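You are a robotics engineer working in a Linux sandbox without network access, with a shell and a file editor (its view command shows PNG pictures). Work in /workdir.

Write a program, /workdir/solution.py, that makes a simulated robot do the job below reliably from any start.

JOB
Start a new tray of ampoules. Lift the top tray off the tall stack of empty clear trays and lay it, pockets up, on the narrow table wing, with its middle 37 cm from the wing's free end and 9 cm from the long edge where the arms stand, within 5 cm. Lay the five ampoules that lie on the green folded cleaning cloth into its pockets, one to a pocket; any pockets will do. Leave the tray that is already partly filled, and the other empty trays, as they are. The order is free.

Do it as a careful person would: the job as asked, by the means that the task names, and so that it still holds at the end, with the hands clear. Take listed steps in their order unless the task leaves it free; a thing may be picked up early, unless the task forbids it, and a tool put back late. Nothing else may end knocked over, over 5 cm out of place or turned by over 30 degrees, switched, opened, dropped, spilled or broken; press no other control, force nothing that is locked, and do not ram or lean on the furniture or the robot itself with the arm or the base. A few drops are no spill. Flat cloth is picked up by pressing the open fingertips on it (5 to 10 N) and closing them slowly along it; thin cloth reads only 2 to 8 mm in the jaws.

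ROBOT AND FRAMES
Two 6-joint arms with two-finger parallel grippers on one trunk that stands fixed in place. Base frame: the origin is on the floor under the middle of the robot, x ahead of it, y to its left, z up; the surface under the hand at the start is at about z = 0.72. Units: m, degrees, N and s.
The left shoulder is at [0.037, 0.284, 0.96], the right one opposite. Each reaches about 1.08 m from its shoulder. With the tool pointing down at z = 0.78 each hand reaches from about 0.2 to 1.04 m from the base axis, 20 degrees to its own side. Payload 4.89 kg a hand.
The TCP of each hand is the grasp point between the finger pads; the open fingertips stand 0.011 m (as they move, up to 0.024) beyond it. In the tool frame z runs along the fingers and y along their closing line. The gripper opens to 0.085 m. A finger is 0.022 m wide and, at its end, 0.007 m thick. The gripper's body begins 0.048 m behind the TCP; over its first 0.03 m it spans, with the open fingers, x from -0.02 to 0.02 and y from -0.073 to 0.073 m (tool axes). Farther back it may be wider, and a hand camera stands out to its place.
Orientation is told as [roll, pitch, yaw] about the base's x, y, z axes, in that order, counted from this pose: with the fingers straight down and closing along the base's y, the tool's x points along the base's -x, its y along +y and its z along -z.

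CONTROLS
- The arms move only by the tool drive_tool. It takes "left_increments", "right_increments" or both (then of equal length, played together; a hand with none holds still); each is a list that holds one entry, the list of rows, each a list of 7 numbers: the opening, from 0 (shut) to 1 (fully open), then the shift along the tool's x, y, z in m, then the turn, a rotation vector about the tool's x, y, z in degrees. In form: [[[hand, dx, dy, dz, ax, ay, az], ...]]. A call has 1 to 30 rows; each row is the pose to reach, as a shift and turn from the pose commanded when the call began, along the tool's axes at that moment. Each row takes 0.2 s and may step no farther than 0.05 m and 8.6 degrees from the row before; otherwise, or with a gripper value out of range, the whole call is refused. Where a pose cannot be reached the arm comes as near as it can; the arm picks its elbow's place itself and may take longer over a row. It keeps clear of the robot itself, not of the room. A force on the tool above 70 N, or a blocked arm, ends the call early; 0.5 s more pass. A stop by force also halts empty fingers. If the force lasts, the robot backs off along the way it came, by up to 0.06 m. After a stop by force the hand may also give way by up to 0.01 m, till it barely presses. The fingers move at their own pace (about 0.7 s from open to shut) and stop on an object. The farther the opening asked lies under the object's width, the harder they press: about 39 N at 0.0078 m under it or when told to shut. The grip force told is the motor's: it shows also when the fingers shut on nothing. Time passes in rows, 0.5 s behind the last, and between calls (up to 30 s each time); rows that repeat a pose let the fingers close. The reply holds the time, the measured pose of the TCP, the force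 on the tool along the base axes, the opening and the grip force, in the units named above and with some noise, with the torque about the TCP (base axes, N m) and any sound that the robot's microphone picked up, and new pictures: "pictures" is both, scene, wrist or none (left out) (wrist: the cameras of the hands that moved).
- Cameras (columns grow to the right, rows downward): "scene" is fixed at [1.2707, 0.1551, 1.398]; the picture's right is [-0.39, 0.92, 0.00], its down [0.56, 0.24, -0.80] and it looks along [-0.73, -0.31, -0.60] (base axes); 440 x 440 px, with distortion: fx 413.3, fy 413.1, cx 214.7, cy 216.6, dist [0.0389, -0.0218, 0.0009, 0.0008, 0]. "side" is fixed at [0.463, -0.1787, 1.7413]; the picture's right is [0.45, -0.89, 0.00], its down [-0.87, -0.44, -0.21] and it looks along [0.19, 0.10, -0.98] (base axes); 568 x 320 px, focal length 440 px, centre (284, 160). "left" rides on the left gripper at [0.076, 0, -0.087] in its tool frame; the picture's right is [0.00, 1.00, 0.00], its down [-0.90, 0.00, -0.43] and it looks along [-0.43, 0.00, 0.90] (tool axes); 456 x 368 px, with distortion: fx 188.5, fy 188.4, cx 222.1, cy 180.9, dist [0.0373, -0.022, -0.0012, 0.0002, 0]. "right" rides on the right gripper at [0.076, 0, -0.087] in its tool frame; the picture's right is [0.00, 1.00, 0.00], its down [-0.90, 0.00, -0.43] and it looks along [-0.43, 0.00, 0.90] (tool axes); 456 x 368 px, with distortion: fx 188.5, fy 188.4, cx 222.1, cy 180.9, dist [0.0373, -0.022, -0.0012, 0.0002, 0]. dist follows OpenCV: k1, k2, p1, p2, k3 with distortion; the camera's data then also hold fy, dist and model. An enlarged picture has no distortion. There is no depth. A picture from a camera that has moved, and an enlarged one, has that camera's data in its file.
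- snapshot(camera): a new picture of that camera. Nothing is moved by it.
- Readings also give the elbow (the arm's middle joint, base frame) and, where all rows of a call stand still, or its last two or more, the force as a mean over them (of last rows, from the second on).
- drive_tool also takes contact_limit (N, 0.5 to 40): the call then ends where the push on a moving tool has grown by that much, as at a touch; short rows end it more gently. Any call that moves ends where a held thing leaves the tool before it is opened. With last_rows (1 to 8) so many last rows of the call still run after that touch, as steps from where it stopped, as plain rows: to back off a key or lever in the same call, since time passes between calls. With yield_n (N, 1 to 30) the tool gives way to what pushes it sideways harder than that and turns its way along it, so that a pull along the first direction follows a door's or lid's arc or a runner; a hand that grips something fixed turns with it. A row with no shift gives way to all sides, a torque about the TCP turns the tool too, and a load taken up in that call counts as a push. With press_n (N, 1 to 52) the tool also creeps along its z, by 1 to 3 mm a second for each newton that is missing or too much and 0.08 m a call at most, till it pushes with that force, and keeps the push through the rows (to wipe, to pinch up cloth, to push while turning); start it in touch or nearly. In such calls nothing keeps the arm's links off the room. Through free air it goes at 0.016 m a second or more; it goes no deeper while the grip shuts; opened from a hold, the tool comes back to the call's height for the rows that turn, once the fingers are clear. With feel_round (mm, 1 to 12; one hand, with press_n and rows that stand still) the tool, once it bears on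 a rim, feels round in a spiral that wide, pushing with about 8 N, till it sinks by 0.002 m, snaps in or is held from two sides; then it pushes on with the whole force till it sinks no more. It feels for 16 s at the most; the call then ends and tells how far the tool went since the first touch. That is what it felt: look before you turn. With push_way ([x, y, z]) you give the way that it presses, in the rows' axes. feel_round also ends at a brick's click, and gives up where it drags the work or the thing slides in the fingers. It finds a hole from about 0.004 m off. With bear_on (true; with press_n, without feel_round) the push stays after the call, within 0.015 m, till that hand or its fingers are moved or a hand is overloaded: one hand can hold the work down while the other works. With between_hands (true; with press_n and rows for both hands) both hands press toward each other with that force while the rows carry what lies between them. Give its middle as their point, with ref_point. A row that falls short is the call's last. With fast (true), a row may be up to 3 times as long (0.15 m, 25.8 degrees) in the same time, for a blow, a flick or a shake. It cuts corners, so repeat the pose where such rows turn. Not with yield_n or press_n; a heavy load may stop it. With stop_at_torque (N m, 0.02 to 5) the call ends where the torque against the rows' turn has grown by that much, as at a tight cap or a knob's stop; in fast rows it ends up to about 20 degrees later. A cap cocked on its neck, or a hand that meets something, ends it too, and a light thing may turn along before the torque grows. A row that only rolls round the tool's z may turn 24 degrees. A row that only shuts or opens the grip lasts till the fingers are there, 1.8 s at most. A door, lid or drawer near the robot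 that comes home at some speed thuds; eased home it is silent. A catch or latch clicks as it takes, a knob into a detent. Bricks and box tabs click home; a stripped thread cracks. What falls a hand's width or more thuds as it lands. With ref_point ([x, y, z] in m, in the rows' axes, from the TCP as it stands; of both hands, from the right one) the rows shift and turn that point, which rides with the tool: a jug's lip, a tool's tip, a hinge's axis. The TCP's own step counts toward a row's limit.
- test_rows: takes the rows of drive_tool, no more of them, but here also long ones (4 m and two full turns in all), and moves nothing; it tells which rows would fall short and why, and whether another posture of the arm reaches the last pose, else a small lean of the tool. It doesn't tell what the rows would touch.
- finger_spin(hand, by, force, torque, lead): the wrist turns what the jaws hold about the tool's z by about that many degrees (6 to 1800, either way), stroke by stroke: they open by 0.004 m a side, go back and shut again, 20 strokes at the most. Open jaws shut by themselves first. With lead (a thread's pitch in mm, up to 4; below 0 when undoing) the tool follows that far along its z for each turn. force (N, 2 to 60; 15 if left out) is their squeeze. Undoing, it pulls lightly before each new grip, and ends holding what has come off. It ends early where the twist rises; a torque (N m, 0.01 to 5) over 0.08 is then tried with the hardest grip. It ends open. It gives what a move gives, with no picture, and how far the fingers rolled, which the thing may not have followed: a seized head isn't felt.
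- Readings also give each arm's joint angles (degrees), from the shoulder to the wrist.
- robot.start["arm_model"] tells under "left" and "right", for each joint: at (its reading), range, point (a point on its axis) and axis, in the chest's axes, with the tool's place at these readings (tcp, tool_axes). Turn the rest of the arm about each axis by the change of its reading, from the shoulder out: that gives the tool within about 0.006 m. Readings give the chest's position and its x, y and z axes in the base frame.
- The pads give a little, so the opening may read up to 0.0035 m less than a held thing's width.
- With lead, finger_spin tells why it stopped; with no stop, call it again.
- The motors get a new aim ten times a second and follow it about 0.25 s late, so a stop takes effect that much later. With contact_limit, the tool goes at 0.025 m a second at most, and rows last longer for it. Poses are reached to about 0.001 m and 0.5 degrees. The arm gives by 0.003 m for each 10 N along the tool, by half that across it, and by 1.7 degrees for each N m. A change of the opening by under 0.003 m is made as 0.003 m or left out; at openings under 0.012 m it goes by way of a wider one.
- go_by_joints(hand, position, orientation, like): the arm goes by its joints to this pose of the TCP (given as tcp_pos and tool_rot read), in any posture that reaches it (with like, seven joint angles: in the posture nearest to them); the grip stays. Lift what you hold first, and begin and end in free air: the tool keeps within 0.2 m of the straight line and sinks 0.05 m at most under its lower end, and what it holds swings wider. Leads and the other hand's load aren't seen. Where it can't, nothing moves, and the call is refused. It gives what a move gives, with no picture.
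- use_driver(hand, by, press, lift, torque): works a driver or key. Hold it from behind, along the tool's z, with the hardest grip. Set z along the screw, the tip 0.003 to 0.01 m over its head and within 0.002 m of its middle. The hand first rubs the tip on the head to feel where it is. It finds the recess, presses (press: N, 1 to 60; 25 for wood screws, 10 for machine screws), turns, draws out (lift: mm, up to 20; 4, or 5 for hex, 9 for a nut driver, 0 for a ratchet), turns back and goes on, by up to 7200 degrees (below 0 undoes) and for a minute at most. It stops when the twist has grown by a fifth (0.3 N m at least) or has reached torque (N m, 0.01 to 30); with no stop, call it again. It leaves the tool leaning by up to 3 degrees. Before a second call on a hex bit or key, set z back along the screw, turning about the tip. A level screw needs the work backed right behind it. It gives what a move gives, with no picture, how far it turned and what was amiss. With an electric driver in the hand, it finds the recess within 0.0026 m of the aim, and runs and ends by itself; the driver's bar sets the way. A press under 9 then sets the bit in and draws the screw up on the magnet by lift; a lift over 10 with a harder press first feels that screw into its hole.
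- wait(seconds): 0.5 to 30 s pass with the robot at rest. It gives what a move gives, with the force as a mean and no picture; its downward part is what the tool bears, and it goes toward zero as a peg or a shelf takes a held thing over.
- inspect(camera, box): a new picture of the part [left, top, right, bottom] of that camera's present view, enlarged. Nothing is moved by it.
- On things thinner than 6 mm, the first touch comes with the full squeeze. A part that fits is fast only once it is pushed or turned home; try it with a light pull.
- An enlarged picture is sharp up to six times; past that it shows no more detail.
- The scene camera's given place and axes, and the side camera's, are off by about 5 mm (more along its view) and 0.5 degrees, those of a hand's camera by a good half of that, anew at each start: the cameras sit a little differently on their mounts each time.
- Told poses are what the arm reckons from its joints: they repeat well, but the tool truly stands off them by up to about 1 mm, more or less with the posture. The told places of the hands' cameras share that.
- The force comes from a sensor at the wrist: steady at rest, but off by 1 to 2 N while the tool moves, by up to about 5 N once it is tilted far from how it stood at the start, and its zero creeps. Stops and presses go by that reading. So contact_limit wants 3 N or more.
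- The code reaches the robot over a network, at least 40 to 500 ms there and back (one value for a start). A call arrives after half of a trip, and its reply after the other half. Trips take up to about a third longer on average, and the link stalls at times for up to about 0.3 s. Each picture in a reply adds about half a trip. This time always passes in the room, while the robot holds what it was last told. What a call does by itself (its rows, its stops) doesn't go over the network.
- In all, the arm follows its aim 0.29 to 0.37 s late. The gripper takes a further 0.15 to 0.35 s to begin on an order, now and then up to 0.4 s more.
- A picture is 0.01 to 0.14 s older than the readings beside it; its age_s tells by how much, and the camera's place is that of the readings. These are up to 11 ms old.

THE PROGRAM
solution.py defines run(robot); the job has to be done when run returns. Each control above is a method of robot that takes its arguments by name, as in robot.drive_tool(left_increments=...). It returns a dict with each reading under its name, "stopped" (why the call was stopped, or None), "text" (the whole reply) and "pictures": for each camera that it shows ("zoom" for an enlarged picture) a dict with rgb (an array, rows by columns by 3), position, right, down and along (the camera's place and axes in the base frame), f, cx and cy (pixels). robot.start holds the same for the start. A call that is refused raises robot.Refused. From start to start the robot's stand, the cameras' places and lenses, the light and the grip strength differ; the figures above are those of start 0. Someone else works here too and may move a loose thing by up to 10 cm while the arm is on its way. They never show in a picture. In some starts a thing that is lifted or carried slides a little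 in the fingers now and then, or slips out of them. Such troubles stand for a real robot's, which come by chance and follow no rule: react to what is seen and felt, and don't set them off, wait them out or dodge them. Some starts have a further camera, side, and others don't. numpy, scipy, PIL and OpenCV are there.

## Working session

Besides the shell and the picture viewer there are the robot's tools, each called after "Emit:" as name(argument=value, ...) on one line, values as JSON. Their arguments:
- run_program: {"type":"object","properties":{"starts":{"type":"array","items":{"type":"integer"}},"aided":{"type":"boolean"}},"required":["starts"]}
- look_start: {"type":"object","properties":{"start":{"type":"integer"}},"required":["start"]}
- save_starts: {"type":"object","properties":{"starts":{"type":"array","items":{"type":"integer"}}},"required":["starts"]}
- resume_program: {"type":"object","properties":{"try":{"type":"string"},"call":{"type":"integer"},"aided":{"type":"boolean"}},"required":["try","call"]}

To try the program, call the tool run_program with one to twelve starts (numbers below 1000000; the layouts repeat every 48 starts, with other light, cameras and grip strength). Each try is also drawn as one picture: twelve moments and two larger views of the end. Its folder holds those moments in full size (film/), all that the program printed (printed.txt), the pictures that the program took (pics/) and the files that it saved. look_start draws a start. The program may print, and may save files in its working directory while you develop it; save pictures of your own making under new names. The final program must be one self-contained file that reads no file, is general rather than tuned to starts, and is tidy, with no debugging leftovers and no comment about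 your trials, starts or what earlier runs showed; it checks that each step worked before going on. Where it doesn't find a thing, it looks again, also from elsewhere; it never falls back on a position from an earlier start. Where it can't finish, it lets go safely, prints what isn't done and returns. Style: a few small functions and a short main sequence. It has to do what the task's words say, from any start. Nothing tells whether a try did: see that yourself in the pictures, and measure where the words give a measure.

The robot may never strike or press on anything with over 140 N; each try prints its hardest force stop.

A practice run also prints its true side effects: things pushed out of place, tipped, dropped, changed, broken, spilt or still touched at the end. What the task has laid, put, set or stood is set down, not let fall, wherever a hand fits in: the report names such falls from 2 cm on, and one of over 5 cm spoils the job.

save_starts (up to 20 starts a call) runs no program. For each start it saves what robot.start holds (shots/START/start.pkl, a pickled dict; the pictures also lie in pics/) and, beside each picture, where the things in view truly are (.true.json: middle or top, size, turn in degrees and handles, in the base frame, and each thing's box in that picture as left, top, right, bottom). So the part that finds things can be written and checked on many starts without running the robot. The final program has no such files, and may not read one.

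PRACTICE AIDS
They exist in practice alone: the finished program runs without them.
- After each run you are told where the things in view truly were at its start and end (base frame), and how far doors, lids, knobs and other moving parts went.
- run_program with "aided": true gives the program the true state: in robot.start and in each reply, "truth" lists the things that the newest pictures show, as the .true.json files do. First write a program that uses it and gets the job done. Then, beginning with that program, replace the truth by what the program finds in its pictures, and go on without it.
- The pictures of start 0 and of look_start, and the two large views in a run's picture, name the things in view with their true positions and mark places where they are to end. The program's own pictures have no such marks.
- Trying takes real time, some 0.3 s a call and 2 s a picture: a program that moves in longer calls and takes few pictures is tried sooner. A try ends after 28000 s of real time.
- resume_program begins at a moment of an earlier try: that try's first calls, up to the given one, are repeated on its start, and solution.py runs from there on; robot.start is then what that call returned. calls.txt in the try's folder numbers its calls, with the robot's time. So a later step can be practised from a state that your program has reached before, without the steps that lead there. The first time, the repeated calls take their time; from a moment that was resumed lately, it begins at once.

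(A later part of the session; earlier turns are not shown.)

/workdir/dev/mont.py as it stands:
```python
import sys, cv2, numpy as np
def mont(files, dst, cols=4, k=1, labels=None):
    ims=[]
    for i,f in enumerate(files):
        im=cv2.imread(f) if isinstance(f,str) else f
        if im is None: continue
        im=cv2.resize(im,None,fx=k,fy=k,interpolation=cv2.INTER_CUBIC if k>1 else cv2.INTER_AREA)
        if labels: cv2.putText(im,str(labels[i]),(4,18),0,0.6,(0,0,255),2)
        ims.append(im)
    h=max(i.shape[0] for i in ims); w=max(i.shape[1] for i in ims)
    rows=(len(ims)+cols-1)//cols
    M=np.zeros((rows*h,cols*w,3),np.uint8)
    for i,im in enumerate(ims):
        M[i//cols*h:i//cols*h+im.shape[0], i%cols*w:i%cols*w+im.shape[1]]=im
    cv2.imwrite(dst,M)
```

View /workdir/view/m1.png

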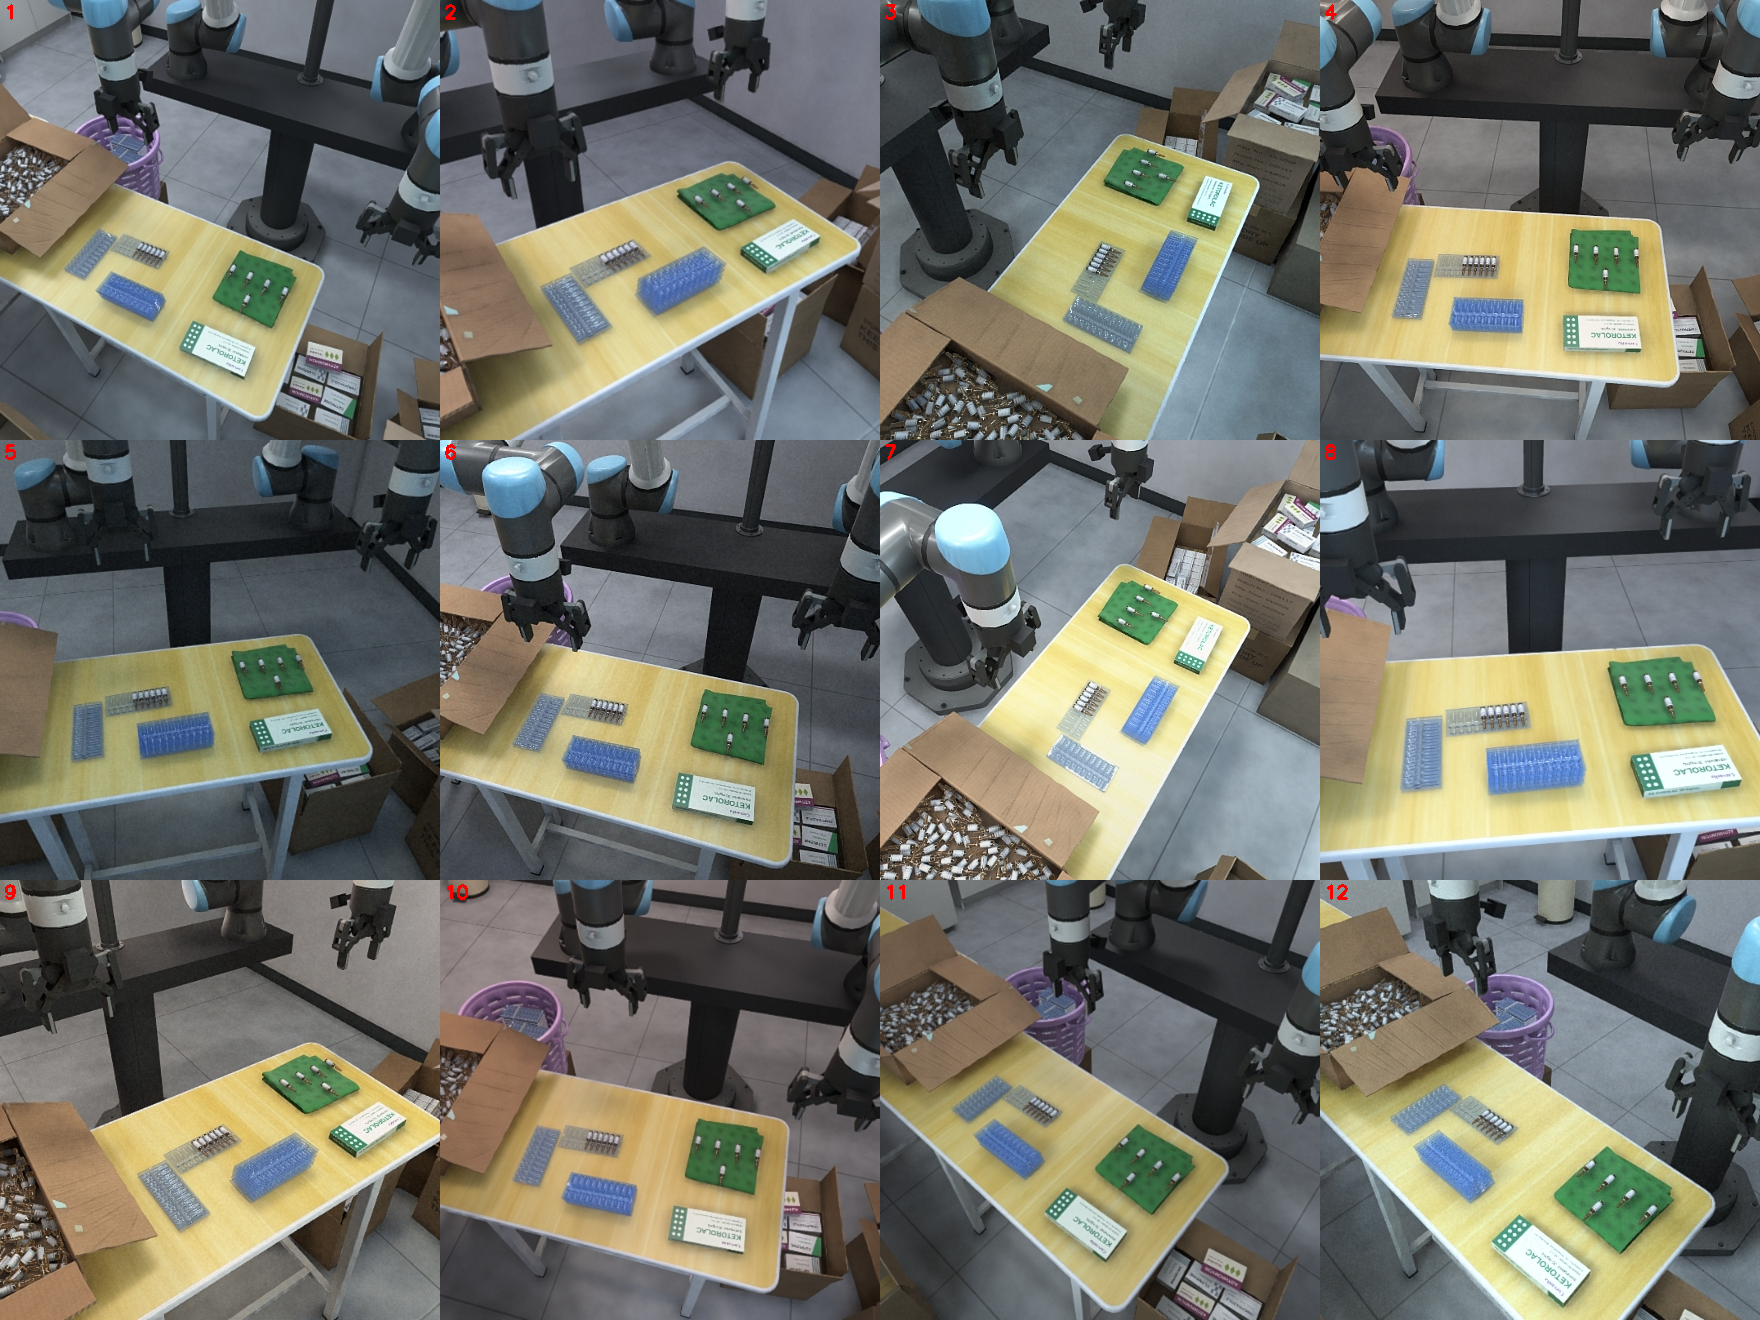

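View /workdir/view/m2.png

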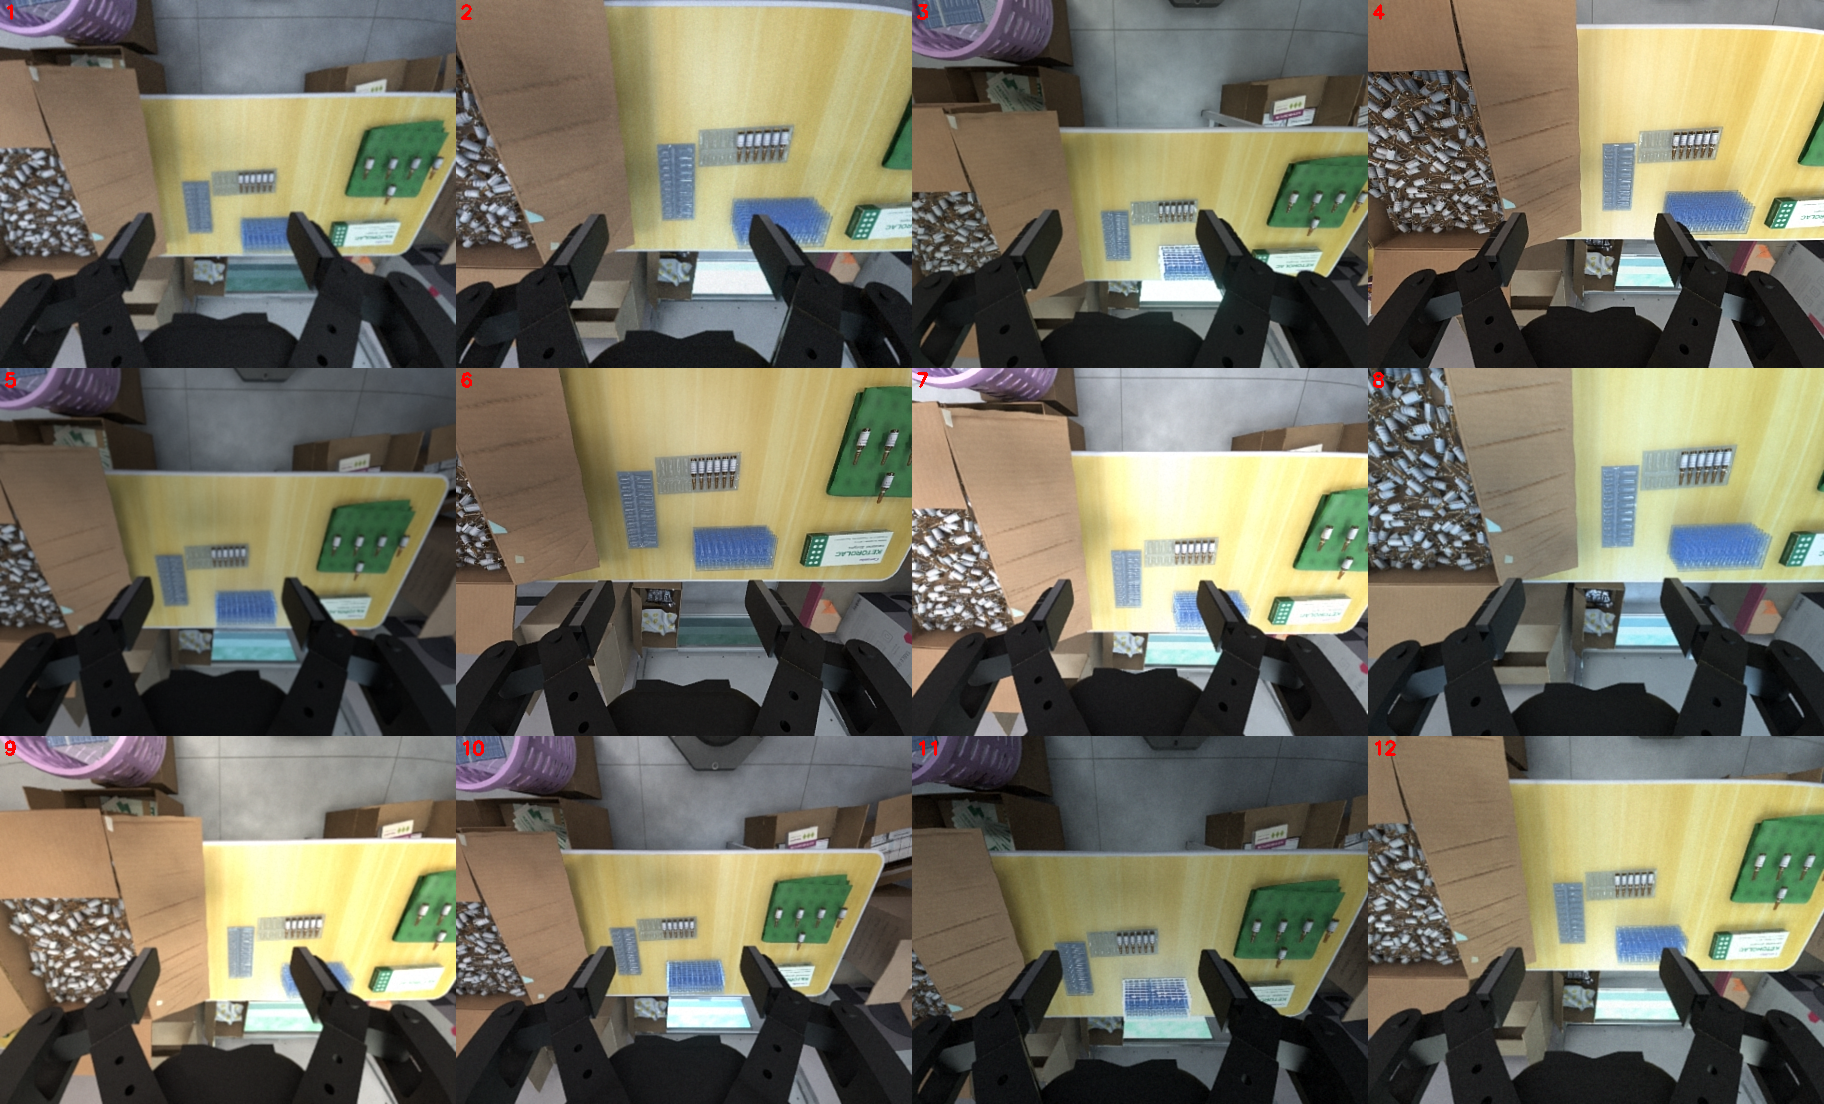

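```bash
cd /workdir; python3 - <<'E'
import json,glob,pickle,numpy as np
names={}
for s in range(60):
    d=pickle.load(open(f'shots/{s}/start.pkl','rb'))
    T={}
    for f in glob.glob(f'shots/{s}/pics/*.true.json'):
        for t in json.load(open(f))['things']:
            T[(t['name'],tuple(t.get('centre',t.get('top'))))]=t
    T=list(T.values())
    for t in T: names.setdefault(t['name'],t)
    w=[t for t in T if 'wing' in t['name']][0]
    o=np.array(w['top'])
    e=sorted([t for t in T if t['name']=='empty ampoule tray' and 'centre' in t],key=lambda t:-t['centre'][2])
    a=sorted([t for t in T if t['name']=='ampoule' and t['centre'][2]>0.738],key=lambda t:t['centre'][1])
    rel=lambda t:tuple(int(round(x)) for x in 1000*(np.array(t['centre'])-o))
    print(s,int('side' in d['pictures']), w['top'],w['yaw'],'top',rel(e[0]),e[0]['yaw'],[rel(t)[:2]+(int(t['yaw']),) for t in a][:3], len(a), 'R',d['right_tcp_pos'],d['right_tool_rot'][2], round(d['pictures']['right']['f']))
for n,t in names.items(): print(t)
E
```

```text
0 1 [0.69, -0.13, 0.72] -90.0 top (116, -49, 51) -88.0 [(-54, 125, -90), (-54, 170, -90), (6, 190, -90)] 5 R [0.5724, -0.2209, 0.9532] 0.0 188
1 1 [0.79, -0.03, 0.72] -90.0 top (116, -49, 51) -88.0 [(-54, 125, -90), (-54, 170, -90), (6, 190, -90)] 5 R [0.6686, -0.1965, 1.0134] 0.0 188
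2 1 [0.69, -0.03, 0.72] -90.0 top (116, -49, 51) -88.0 [(-54, 125, -90), (-54, 170, -90), (6, 190, -90)] 5 R [0.6687, -0.2501, 0.9376] 0.0 188
3 1 [0.79, -0.08, 0.72] -90.0 top (116, -49, 51) -88.0 [(-54, 125, -90), (-54, 170, -90), (6, 190, -90)] 5 R [0.6098, -0.2644, 0.9786] 0.0 188
4 1 [0.69, -0.08, 0.72] -90.0 top (116, -49, 51) -88.0 [(-8, -454, -25), (-45, -446, 96), (-12, -443, -42)] 11 R [0.6637, -0.3544, 0.9722] 0.0 188
5 1 [0.74, -0.08, 0.72] -90.0 top (116, -49, 51) -88.0 [(-54, 125, -90), (-54, 170, -90), (6, 190, -90)] 5 R [0.6018, -0.1907, 1.0084] 0.0 188
6 1 [0.69, -0.13, 0.72] -90.0 top (116, -49, 51) -88.0 [(-54, 125, -90), (-54, 170, -90), (6, 190, -90)] 5 R [0.7263, -0.2806, 0.985] 0.0 188
7 1 [0.79, -0.03, 0.72] -90.0 top (116, -49, 51) -88.0 [(-54, 125, -90), (-54, 170, -90), (6, 190, -90)] 5 R [0.6893, -0.2368, 0.9648] 0.0 188
8 1 [0.69, -0.03, 0.72] -90.0 top (116, -49, 51) -88.0 [(37, -452, -178), (89, -446, 90), (-12, -443, -42)] 10 R [0.7301, -0.3003, 0.9738] 0.0 188
9 1 [0.79, -0.08, 0.72] -90.0 top (116, -49, 51) -88.0 [(-164, -440, 163), (-86, -437, 79), (-98, -428, -86)] 11 R [0.6521, -0.3419, 0.9977] 0.1 188
10 1 [0.69, -0.08, 0.72] -90.0 top (116, -49, 51) -88.0 [(-54, 125, -90), (-54, 170, -90), (6, 190, -90)] 5 R [0.5337, -0.1719, 1.0256] 0.0 188
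11 1 [0.74, -0.08, 0.72] -90.0 top (116, -49, 51) -88.0 [(-54, 125, -90), (-54, 170, -90), (6, 190, -90)] 5 R [0.5855, -0.1774, 0.9651] 0.0 188
12 1 [0.69, -0.13, 0.72] -90.0 top (116, -49, 51) -88.0 [(-54, 125, -90), (-54, 170, -90), (6, 190, -90)] 5 R [0.6428, -0.3069, 1.0146] 0.0 188
13 1 [0.79, -0.03, 0.72] -90.0 top (116, -49, 51) -88.0 [(-54, 125, -90), (-54, 170, -90), (6, 190, -90)] 5 R [0.5384, -0.1552, 1.0172] 0.0 188
14 1 [0.69, -0.03, 0.72] -90.0 top (116, -49, 51) -88.0 [(-54, 125, -90), (-54, 170, -90), (6, 190, -90)] 5 R [0.6261, -0.2423, 0.9721] 0.0 188
15 1 [0.79, -0.08, 0.72] -90.0 top (116, -49, 51) -88.0 [(-54, 125, -90), (-54, 170, -90), (6, 190, -90)] 5 R [0.5645, -0.1848, 0.9296] -0.1 188
16 1 [0.69, -0.08, 0.72] -90.0 top (116, -49, 51) -88.0 [(-54, 125, -90), (-54, 170, -90), (6, 190, -90)] 5 R [0.5363, -0.1634, 0.9845] 0.0 188
17 1 [0.74, -0.08, 0.72] -90.0 top (116, -49, 51) -88.0 [(-45, -446, 96), (-12, -443, -42), (-86, -437, 79)] 10 R [0.7009, -0.3347, 0.9331] 0.0 188
18 1 [0.69, -0.13, 0.72] -90.0 top (116, -49, 51) -88.0 [(-54, 125, -90), (-54, 170, -90), (6, 190, -90)] 5 R [0.6285, -0.3503, 0.9852] 0.0 188
19 1 [0.79, -0.03, 0.72] -90.0 top (116, -49, 51) -88.0 [(-68, -448, 106), (-45, -446, 96), (4, -431, 138)] 8 R [0.6589, -0.2718, 0.9592] 0.0 188
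20 1 [0.69, -0.03, 0.72] -90.0 top (116, -49, 51) -88.0 [(-86, -437, 79), (4, -431, 138), (-11, -430, -40)] 8 R [0.5997, -0.2657, 1.0025] -0.1 188
21 1 [0.79, -0.08, 0.72] -90.0 top (116, -49, 51) -88.0 [(-132, -452, -54), (-164, -440, 163), (-86, -437, 79)] 12 R [0.5951, -0.2972, 0.9865] 0.0 188
22 1 [0.69, -0.08, 0.72] -90.0 top (116, -49, 51) -88.0 [(-54, 125, -90), (-54, 170, -90), (6, 190, -90)] 5 R [0.5226, -0.2029, 0.9865] -0.1 188
23 1 [0.74, -0.08, 0.72] -90.0 top (116, -49, 51) -88.0 [(-86, -437, 79), (-11, -430, -40), (-98, -428, -86)] 12 R [0.643, -0.3292, 1.0138] -0.1 188
24 1 [0.69, -0.13, 0.72] -90.0 top (116, -49, 51) -88.0 [(-86, -437, 79), (-98, -428, -86), (-123, -420, 80)] 10 R [0.5589, -0.3502, 0.9695] 0.0 188
25 1 [0.79, -0.03, 0.72] -90.0 top (116, -49, 51) -88.0 [(-132, -452, -54), (-164, -440, 163), (-123, -420, 80)] 9 R [0.5195, -0.2109, 1.0378] -0.1 188
26 1 [0.69, -0.03, 0.72] -90.0 top (116, -49, 51) -88.0 [(-12, -443, -42), (4, -431, 138), (-54, 125, -90)] 7 R [0.6651, -0.2787, 0.9341] 0.0 188
27 1 [0.79, -0.08, 0.72] -90.0 top (116, -49, 51) -88.0 [(-54, 125, -90), (-54, 170, -90), (6, 190, -90)] 5 R [0.701, -0.2817, 0.9416] -0.1 188
28 1 [0.69, -0.08, 0.72] -90.0 top (116, -49, 51) -88.0 [(-54, 125, -90), (-54, 170, -90), (6, 190, -90)] 5 R [0.6532, -0.2494, 0.9746] 0.0 188
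29 1 [0.74, -0.08, 0.72] -90.0 top (116, -49, 51) -88.0 [(-54, 125, -90), (-54, 170, -90), (6, 190, -90)] 5 R [0.6398, -0.2704, 0.9668] 0.0 188
30 1 [0.79, -0.03, 0.72] -90.0 top (116, -49, 51) -88.0 [(-86, -437, 79), (-98, -428, -86), (-49, -427, -69)] 11 R [0.6804, -0.2754, 0.9296] 0.0 188
31 1 [0.69, -0.03, 0.72] -90.0 top (116, -49, 51) -88.0 [(-54, 125, -90), (-54, 170, -90), (6, 190, -90)] 5 R [0.717, -0.2388, 0.9572] 0.0 188
32 1 [0.79, -0.08, 0.72] -90.0 top (116, -49, 51) -88.0 [(-68, -448, 106), (-45, -446, 96), (-86, -437, 79)] 10 R [0.6511, -0.3301, 0.9944] 0.0 188
33 1 [0.69, -0.08, 0.72] -90.0 top (116, -49, 51) -88.0 [(4, -431, 138), (-11, -430, -40), (-54, 125, -90)] 7 R [0.6548, -0.3125, 0.9788] 0.0 188
34 1 [0.74, -0.08, 0.72] -90.0 top (116, -49, 51) -88.0 [(-45, -446, 96), (-12, -443, -42), (-86, -437, 79)] 10 R [0.6861, -0.3461, 0.9422] 0.0 188
35 1 [0.79, -0.08, 0.72] -90.0 top (116, -49, 51) -88.0 [(-68, -448, 106), (-72, -440, 101), (-86, -437, 79)] 9 R [0.5745, -0.3069, 0.9759] 0.0 188
36 1 [0.69, -0.08, 0.72] -90.0 top (116, -49, 51) -88.0 [(4, -431, 138), (-11, -430, -40), (-54, 125, -90)] 7 R [0.6411, -0.3081, 1.0008] 0.0 188
37 1 [0.74, -0.08, 0.72] -90.0 top (116, -49, 51) -88.0 [(-8, -454, -25), (-45, -446, 96), (-12, -443, -42)] 12 R [0.6954, -0.3615, 0.9367] -0.1 188
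38 1 [0.79, -0.08, 0.72] -90.0 top (116, -49, 51) -88.0 [(-68, -448, 106), (-45, -446, 96), (-12, -443, -42)] 12 R [0.684, -0.3424, 0.9965] 0.0 188
39 1 [0.69, -0.08, 0.72] -90.0 top (116, -49, 51) -88.0 [(-54, 125, -90), (-54, 170, -90), (6, 190, -90)] 5 R [0.6517, -0.2259, 1.0128] -0.1 188
40 1 [0.74, -0.08, 0.72] -90.0 top (116, -49, 51) -88.0 [(-68, -448, 106), (-45, -446, 96), (-12, -443, -42)] 11 R [0.6631, -0.3376, 0.9609] -0.1 188
41 1 [0.69, -0.08, 0.72] -90.0 top (116, -49, 51) -88.0 [(-54, 125, -90), (-54, 170, -90), (6, 190, -90)] 5 R [0.7288, -0.2312, 0.9556] 0.0 188
42 1 [0.74, -0.08, 0.72] -90.0 top (116, -49, 51) -88.0 [(-54, 125, -90), (-54, 170, -90), (6, 190, -90)] 5 R [0.6409, -0.2827, 0.9489] 0.0 188
43 1 [0.69, -0.08, 0.72] -90.0 top (116, -49, 51) -88.0 [(-54, 125, -90), (-54, 170, -90), (6, 190, -90)] 5 R [0.5509, -0.2519, 0.9761] -0.1 188
44 1 [0.74, -0.08, 0.72] -90.0 top (116, -49, 51) -88.0 [(-54, 125, -90), (-54, 170, -90), (6, 190, -90)] 5 R [0.5612, -0.2512, 0.9584] 0.0 188
45 1 [0.74, -0.08, 0.72] -90.0 top (116, -49, 51) -88.0 [(-164, -440, 163), (-86, -437, 79), (-98, -428, -86)] 11 R [0.5974, -0.3163, 1.0187] -0.1 188
46 1 [0.74, -0.08, 0.72] -90.0 top (116, -49, 51) -88.0 [(-54, 125, -90), (-54, 170, -90), (6, 190, -90)] 5 R [0.5964, -0.2033, 0.9614] 0.0 188
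47 1 [0.74, -0.08, 0.72] -90.0 top (116, -49, 51) -88.0 [(-68, -448, 106), (-45, -446, 96), (-12, -443, -42)] 12 R [0.6873, -0.343, 1.0287] 0.0 188
48 1 [0.69, -0.13, 0.72] -90.0 top (116, -49, 51) -88.0 [(-86, -437, 79), (-11, -430, -40), (-49, -427, -69)] 8 R [0.5946, -0.3616, 1.0059] 0.0 188
49 1 [0.79, -0.03, 0.72] -90.0 top (116, -49, 51) -88.0 [(-86, -437, 79), (-11, -430, -40), (-49, -427, -69)] 8 R [0.7045, -0.2742, 0.9334] -0.2 188
50 1 [0.69, -0.03, 0.72] -90.0 top (116, -49, 51) -88.0 [(37, -452, -178), (89, -446, 90), (-12, -443, -42)] 10 R [0.7371, -0.2878, 0.9696] 0.0 188
51 1 [0.79, -0.08, 0.72] -90.0 top (116, -49, 51) -88.0 [(-54, 125, -90), (-54, 170, -90), (6, 190, -90)] 5 R [0.6103, -0.2414, 1.0094] -0.1 188
52 1 [0.69, -0.08, 0.72] -90.0 top (116, -49, 51) -88.0 [(-54, 125, -90), (-54, 170, -90), (6, 190, -90)] 5 R [0.7056, -0.288, 0.981] 0.0 188
53 1 [0.74, -0.08, 0.72] -90.0 top (116, -49, 51) -88.0 [(-45, -446, 96), (-12, -443, -42), (-72, -440, 101)] 12 R [0.6791, -0.3538, 1.0298] 0.1 188
54 1 [0.69, -0.13, 0.72] -90.0 top (116, -49, 51) -88.0 [(-54, 125, -90), (-54, 170, -90), (6, 190, -90)] 5 R [0.5413, -0.2908, 0.9431] -0.1 188
55 1 [0.79, -0.03, 0.72] -90.0 top (116, -49, 51) -88.0 [(-54, 125, -90), (-54, 170, -90), (6, 190, -90)] 5 R [0.5313, -0.1765, 1.0356] 0.1 188
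56 1 [0.69, -0.03, 0.72] -90.0 top (116, -49, 51) -88.0 [(-54, 125, -90), (-54, 170, -90), (6, 190, -90)] 5 R [0.5908, -0.2458, 1.0152] 0.0 188
57 1 [0.79, -0.08, 0.72] -90.0 top (116, -49, 51) -88.0 [(-122, -455, -53), (-132, -452, -54), (-72, -440, 101)] 10 R [0.6161, -0.3128, 0.9431] 0.1 188
58 1 [0.69, -0.08, 0.72] -90.0 top (116, -49, 51) -88.0 [(-45, -446, 96), (-12, -443, -42), (4, -431, 138)] 9 R [0.6667, -0.3214, 0.9884] -0.1 188
59 1 [0.74, -0.08, 0.72] -90.0 top (116, -49, 51) -88.0 [(-54, 125, -90), (-54, 170, -90), (6, 190, -90)] 5 R [0.5703, -0.2036, 0.9488] 0.0 188
{'name': 'empty ampoule tray', 'centre': [0.806, -0.179, 0.771], 'size': [0.142, 0.06, 0.007], 'yaw': -88.0, 'tilt': 4, 'foot_top_z': [0.765, 0.776], 'box': [16, 222, 88, 245]}
{'name': 'narrow table wing', 'top': [0.69, -0.13, 0.72], 'size': [0.6, 0.34], 'yaw': -90.0}
{'name': 'ampoule', 'centre': [0.636, -0.005, 0.745], 'size': [0.01, 0.05, 0.011], 'yaw': -90.0, 'tilt': 0, 'foot_top_z': [0.74, 0.751], 'box': [115, 143, 125, 168]}
{'name': 'begun ampoule tray', 'centre': [0.674, -0.248, 0.723], 'size': [0.142, 0.06, 0.007], 'yaw': -87.0, 'tilt': 0, 'foot_top_z': [0.72, 0.727], 'box': [-22, 154, 54, 184]}
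{'name': 'long carton flap', 'centre': [0.746, -0.378, 0.798], 'handles': [[0.746, -0.331, 0.777]], 'moves': 'turns', 'axis': [-1.0, 0.0, 0.0], 'pivot': [0.746, -0.435, 0.824], 'now': 204.1, 'shut_open': [0.0, 170.0]}
{'name': 'folded cleaning cloth', 'centre': [0.63, 0.16, 0.73], 'size': [0.161, 0.168, 0.02], 'yaw': -90.0, 'tilt': 0, 'foot_top_z': [0.719, 0.741], 'box': [123, 140, 226, 227]}
{'name': 'carton end flap', 'centre': [0.809, 0.174, 0.729], 'handles': [[0.809, 0.174, 0.735]], 'moves': 'turns', 'axis': [-1.0, -0.06, 0.0], 'pivot': [0.809, 0.174, 0.72], 'now': 0.0, 'shut_open': [0.0, 92.0], 'box': [189, 169, 193, 198]}
{'name': 'carton side panel', 'centre': [0.88, 0.148, 0.73], 'moves': 'turns', 'axis': [0.06, -1.0, 0.0], 'pivot': [0.881, 0.148, 0.72], 'now': 0.9, 'shut_open': [86.0, 0.0], 'box': [143, 264, 209, 274]}
{'name': 'carton front panel', 'centre': [0.913, 0.15, 0.738], 'moves': 'turns', 'axis': [-0.06, 1.0, 0.0], 'pivot': [0.88, 0.148, 0.738], 'now': 0.9, 'shut_open': [86.0, 0.0], 'box': [141, 271, 211, 295]}
{'name': 'medicine carton', 'centre': [0.814, 0.15, 0.72], 'size': [0.15, 0.067, 0.001], 'yaw': -87.0, 'tilt': 0, 'foot_top_z': [0.72, 0.721]}
```

```bash
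cd /workdir; cat > dev/base.py <<'E'
import numpy as np, cv2, pickle, json
from scipy.spatial.transform import Rotation as Rot
DOWN = np.diag([-1.0, 1.0, -1.0])
def rot(roll=0, pitch=0, yaw=0):
    return Rot.from_euler('xyz', [roll, pitch, yaw], degrees=True).as_matrix() @ DOWN
class Hand:
    def __init__(s, robot, side):
        s.robot, s.side, s.grip = robot, side, 1.0
        s.read(robot.start)
    def read(s, r):
        s.r = r
        s.pos = np.array(r[s.side + '_tcp_pos']); s.R = rot(*r[s.side + '_tool_rot'])
        s.width = r[s.side + '_width']; s.force = np.array(r[s.side + '_contact_force'])
        return r
    def move(s, pos=None, R=None, grip=None, step=0.04, hold=0, **kw):
        pos = s.pos if pos is None else np.array(pos, float); R = s.R if R is None else R
        if grip is not None: s.grip = grip
        while True:
            d = s.R.T @ (pos - s.pos); w = Rot.from_matrix(s.R.T @ R).as_rotvec(degrees=True)
            n = max(1, int(np.ceil(max(np.linalg.norm(d) / step, np.linalg.norm(w) / 8))))
            m = min(n, 30 - hold)
            rows = [[s.grip, *(d * k / n), *(w * k / n)] for k in range(1, m + 1)]
            rows += [rows[-1]] * hold
            r = s.read(s.robot.drive_tool(**{s.side + '_increments': [[[float(v) for v in q] for q in rows]]}, **kw))
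            if m == n or r['stopped']: return r
SAVED = {}
def keep(name, r):
    for k, p in r['pictures'].items():
        SAVED[name] = dict(p, reading={a: b for a, b in r.items() if a not in ('pictures',)})
        cv2.imwrite(name + '.png', p['rgb'][..., ::-1])
    pickle.dump(SAVED, open('saved.pkl', 'wb'))
E
cat dev/base.py > solution.py; cat >> solution.py <<'E'
def run(robot):
    T = robot.start['truth']
    T = T['things'] if isinstance(T, dict) else T
    o = np.array([t for t in T if 'wing' in t['name']][0]['top'])
    R = Hand(robot, 'right'); L = Hand(robot, 'left')
    st = o + [0.116, -0.049, 0.051]
    r = R.move(st + [0, 0, 0.12], rot())
    print(r['text'])
    keep('a0', robot.snapshot(camera='right'))
    z = robot.inspect(camera='right', box=[150, 120, 300, 240]); keep('a1', z)
    print(z['text'], {k: v for k, v in z['pictures']['zoom'].items() if k != 'rgb'}, z['pictures']['zoom']['rgb'].shape)
    R.move(st + [0, 0, 0.04], rot())
    keep('b0', robot.snapshot(camera='right'))
    z = robot.inspect(camera='right', box=[110, 120, 334, 280]); keep('b1', z); print(z['pictures']['zoom']['rgb'].shape)
    z = robot.inspect(camera='right', box=[184, 160, 260, 236]); keep('b2', z); print(z['pictures']['zoom']['rgb'].shape)
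    R.move(st + [0, 0, 0.06], rot(yaw=90))
    keep('c0', robot.snapshot(camera='right'))
    keep('c1', robot.inspect(camera='right', box=[132, 80, 312, 260]))
    R.move(st + [0, 0.07, 0.03], rot(yaw=90))
    keep('c2', robot.snapshot(camera='right'))
    R.move(st + [0, 0.0, 0.12], rot())
    bg = o + [-0.016, -0.118, 0.003]
    R.move(bg + [0.05, 0.03, 0.12], rot())
    keep('d0', robot.snapshot(camera='right'))
    R.move(bg + [0.0, 0.0, 0.04], rot())
    keep('e0', robot.snapshot(camera='right'))
    keep('e1', robot.inspect(camera='right', box=[110, 120, 334, 280]))
    R.move(bg + [0.0, 0.0, 0.2], rot())
    keep('f0', robot.snapshot(camera='scene'))
    keep('f1', robot.inspect(camera='scene', box=[110, 260, 200, 330]))
    print(R.r['truth'])
E
```

```text
(no output)
```

Emit:
run_program(starts=[0], aided=true)

```text
start 0: the program ran to its end; ended at 21 s after 21 calls; force stops 0; side effects: none; picture: runs/004_start0/film.png
truly, at the start (base frame, m): empty ampoule tray middle [0.806, -0.179, 0.771], turned -88.0 degrees; narrow table wing top [0.69, -0.13, 0.72], turned -90.0 degrees; ampoule middle [0.636, -0.005, 0.745], turned -90.0 degrees; empty ampoule tray top [0.806, -0.179, 0.768], turned -88.0 degrees; ampoule middle [0.636, 0.04, 0.745], turned -90.0 degrees; ampoule middle [0.636, 0.085, 0.745], turned -90.0 degrees; ampoule middle [0.636, 0.13, 0.745], turned -90.0 degrees; ampoule middle [0.696, 0.06, 0.745], turned -90.0 degrees; ampoule middle [0.673, -0.215, 0.726], turned -87.0 degrees; ampoule middle [0.673, -0.228, 0.726], turned -87.0 degrees; ampoule middle [0.672, -0.202, 0.726], turned -87.0 degrees; ampoule middle [0.674, -0.241, 0.726], turned -87.0 degrees; ampoule middle [0.671, -0.189, 0.726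], turned -87.0 degrees; ampoule middle [0.675, -0.254, 0.726], turned -87.0 degrees; begun ampoule tray middle [0.674, -0.248, 0.723], turned -87.0 degrees; empty ampoule tray middle [0.804, -0.179, 0.764], turned -88.0 degrees
truly, at the end (base frame, m): empty ampoule tray middle [0.806, -0.179, 0.771], turned -88.0 degrees; narrow table wing top [0.69, -0.13, 0.72], turned -90.0 degrees; ampoule middle [0.636, -0.005, 0.745], turned -90.0 degrees; empty ampoule tray top [0.806, -0.179, 0.768], turned -88.0 degrees; ampoule middle [0.636, 0.04, 0.745], turned -90.0 degrees; ampoule middle [0.636, 0.085, 0.745], turned -90.0 degrees; ampoule middle [0.636, 0.13, 0.745], turned -90.0 degrees; ampoule middle [0.696, 0.06, 0.745], turned -90.0 degrees; ampoule middle [0.675, -0.254, 0.726], turned -87.0 degrees; ampoule middle [0.674, -0.241, 0.726], turned -87.0 degrees; ampoule middle [0.673, -0.228, 0.726], turned -87.0 degrees; ampoule middle [0.673, -0.215, 0.726], turned -87.0 degrees; begun ampoule tray middle [0.674, -0.248, 0.723], turned -87.0 degrees; ampoule middle [0.672, -0.202, 0.726], turned -87.0 degrees; ampoule middle [0.671, -0.189, 0.726], turned -87.0 degrees; empty ampoule tray middle [0.804, -0.179, 0.764], turned -88.0 degrees
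truly, parts that move: carton end flap turns from 0 (shut) to 92 (open) degrees: 0 at the start, 0 to 0 on the way, 0 at the end
3.06 times; it has an f, cx and cy of its own {'position': array([ 0.7295, -0.1798,  0.9776]), 'right': array([ 0.0013,  1.    , -0.0018]), 'down': array([ 9.028e-01, -4.000e-04,  4.299e-01]), 'along': array([ 0.4299, -0.0021, -0.9028]), 'f': 576.1, 'cx': 219.3, 'cy': 188.7, 'age_s': 0.024} (373, 456, 3)
(373, 456, 3)
(373, 456, 3)
[{'name': 'empty ampoule tray', 'centre': [0.806, -0.179, 0.771], 'size': [0.142, 0.06, 0.007], 'yaw': -88.0, 'tilt': 4, 'foot_top_z': [0.765, 0.776]}, {'name': 'narrow table wing', 'top': [0.69, -0.13, 0.72], 'size': [0.6, 0.34], 'yaw': -90.0}, {'name': 'ampoule', 'centre': [0.636, -0.005, 0.745], 'size': [0.01, 0.05, 0.011], 'yaw': -90.0, 'tilt': 0, 'foot_top_z': [0.74, 0.751]}, {'name': 'empty ampoule tray', 'top': [0.806, -0.179, 0.768], 'size': [0.128, 0.052], 'yaw': -88.0}, {'name': 'ampoule', 'centre': [0.636, 0.04, 0.745], 'size': [0.01, 0.05, 0.011], 'yaw': -90.0, 'tilt': 0, 'foot_top_z': [0.74, 0.751]}, {'name': 'ampoule', 'centre': [0.636, 0.085, 0.745], 'size': [0.01, 0.05, 0.011], 'yaw': -90.0, 'tilt': 0, 'foot_top_z': [0.74, 0.751]}, {'name': 'ampoule', 'centre': [0.636, 0.13, 0.745], 'size': [0.01, 0.05, 0.011], 'yaw': -90.0, 'tilt': 0, 'foot_top_z': [0.74, 0.751]}, {'name': 'ampoule', 'centre': [0.696, 0.06, 0.745], 'size': [0.01, 0.05, 0.011], 'yaw': -90.0, 'tilt': 0, 'foot_top_z': [0.74, 0.751]}, {'name': 'ampoule', 'centre': [0.675, -0.254, 0.726], 'size': [0.01, 0.05, 0.011], 'yaw': -87.0, 'tilt': 0, 'foot_top_z': [0.721, 0.732]}, {'name': 'ampoule', 'centre': [0.674, -0.241, 0.726], 'size': [0.01, 0.05, 0.011], 'yaw': -87.0, 'tilt': 14, 'foot_top_z': [0.72, 0.733]}, {'name': 'ampoule', 'centre':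 [0.673, -0.228, 0.726], 'size': [0.01, 0.05, 0.011], 'yaw': -87.0, 'tilt': 42, 'foot_top_z': [0.719, 0.734]}, {'name': 'ampoule', 'centre': [0.673, -0.215, 0.726], 'size': [0.01, 0.05, 0.011], 'yaw': -87.0, 'tilt': 9, 'foot_top_z': [0.72, 0.732]}, {'name': 'begun ampoule tray', 'centre': [0.674, -0.248, 0.723], 'size': [0.142, 0.06, 0.007], 'yaw': -87.0, 'tilt': 0, 'foot_top_z': [0.72, 0.727]}, {'name': 'ampoule', 'centre': [0.672, -0.202, 0.726], 'size': [0.01, 0.05, 0.011], 'yaw': -87.0, 'tilt': 31, 'foot_top_z': [0.719, 0.734]}, {'name': 'ampoule', 'centre': [0.671, -0.189, 0.726], 'size': [0.01, 0.05, 0.011], 'yaw': -87.0, 'tilt': 4, 'foot_top_z': [0.721, 0.732]}, {'name': 'empty ampoule tray', 'centre': [0.804, -0.179, 0.764], 'size': [0.142, 0.06, 0.007], 'yaw': -88.0, 'tilt': 3, 'foot_top_z': [0.759, 0.769]}]
```

```bash
cd /workdir; ls runs/004_start0 runs/004_start0/*/; cat runs/004_start0/calls.txt | cut -c1-200; head -30 runs/004_start0/printed.txt | cut -c1-300; python3 -c "
import sys; sys.path.insert(0,'dev')
from mont import *
import glob
d='runs/004_start0/'
mont([d+n+'.png' for n in ['a0','a1','b0','b1','b2','c0']],'view/m1.png',3,1.4)
mont([d+n+'.png' for n in ['c1','c2','d0','e0','e1','f1']],'view/m2.png',3,1.4)
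"
```

```text
runs/004_start0:
a0.png
a1.png
b0.png
b1.png
b2.png
c0.png
c1.png
c2.png
calls.txt
d0.png
e0.png
e1.png
f0.png
f1.png
film
film.png
pics
printed.txt
saved.pkl
solution.py

runs/004_start0/film/:
00_0s.png
01_0s.png
02_5s.png
03_5s.png
04_11s.png
05_11s.png
06_16s.png
07_16s.png
08_21s.png
09_21s.png
10_21s.png
11_21s.png

runs/004_start0/pics/:
000_left.json
000_left.png
000_right.json
000_right.png
000_scene.json
000_scene.png
000_side.json
000_side.png
002_right.json
002_right.png
003_zoom.json
003_zoom.png
005_right.json
005_right.png
006_zoom.json
006_zoom.png
007_zoom.json
007_zoom.png
010_right.json
010_right.png
011_zoom.json
011_zoom.png
014_right.json
014_right.png
018_right.json
018_right.png
020_right.json
020_right.png
021_zoom.json
021_zoom.png
023_scene.json
023_scene.png
024_zoom.json
024_zoom.png
1 2.2 s drive_tool
2 2.4 s snapshot
3 2.8 s inspect
4 4.2 s drive_tool
5 4.5 s snapshot
6 4.9 s inspect
7 5.2 s inspect
8 8.7 s drive_tool
9 9.0 s snapshot
10 9.3 s inspect
11 10.7 s drive_tool
12 11.0 s snapshot
13 14.4 s drive_tool
14 15.9 s drive_tool
15 16.2 s snapshot
16 18.0 s drive_tool
17 18.2 s snapshot
18 18.6 s inspect
19 20.4 s drive_tool
20 20.7 s snapshot
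21 21.1 s inspect
time_s: 2.2
left_tcp_pos: [0.5984, 0.1935, 1.0095]
left_tool_rot: [0.0, 0.0, 0.0]
left_contact_force: [0.2, -0.2, 0.4]
left_ft_torque: [0.03, 0.02, 0.0]
left_width: 0.0852
left_gripper_force: 0.1
left_joint angles: [9.6, 13.1, 0.0, 95.1, 108.2, 90.0, 9.5]
left_elbow: [0.1541, 0.397, 1.3738]
right_tcp_pos: [0.8061, -0.1788, 0.8908]
right_tool_rot: [0.0, 0.2, 0.0]
right_contact_force: [-0.4, -0.6, -0.5]
right_ft_torque: [0.07, -0.08, 0.01]
right_width: 0.0852
right_gripper_force: 0.1
right_joint angles: [8.1, 45.3, 0.0, 63.4, 108.6, 90.0, 8.1]
right_elbow: [0.358, -0.371, 1.2591]
right joints allow a turn about the tool's z of: [160.0, -180.0]
chest position: [-0.0, 0.0001, 0.9601]
chest axes: [[1.0, 0.0001, 0.0], [-0.0001, 1.0, 0.0], [0.0, 0.0, 1.0]]
3.06 times; it has an f, cx and cy of its own {'position': array([ 0.7295, -0.1798,  0.9776]), 'right': array([ 0.0013,  1.    , -0.0018]), 'down': array([ 9.028e-01, -4.000e-04,  4.299e-01]), 'along': array([ 0.4299, -0.0021, -0.9028]), 'f': 576.1, 'cx': 219.3, 'cy': 188.7, 'age_s': 0.024} (373, 45
(373, 456, 3)
(373, 456, 3)
[{'name': 'empty ampoule tray', 'centre': [0.806, -0.179, 0.771], 'size': [0.142, 0.06, 0.007], 'yaw': -88.0, 'tilt': 4, 'foot_top_z': [0.765, 0.776]}, {'name': 'narrow table wing', 'top': [0.69, -0.13, 0.72], 'size': [0.6, 0.34], 'yaw': -90.0}, {'name': 'ampoule', 'centre': [0.636, -0.005, 0.745], 
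```

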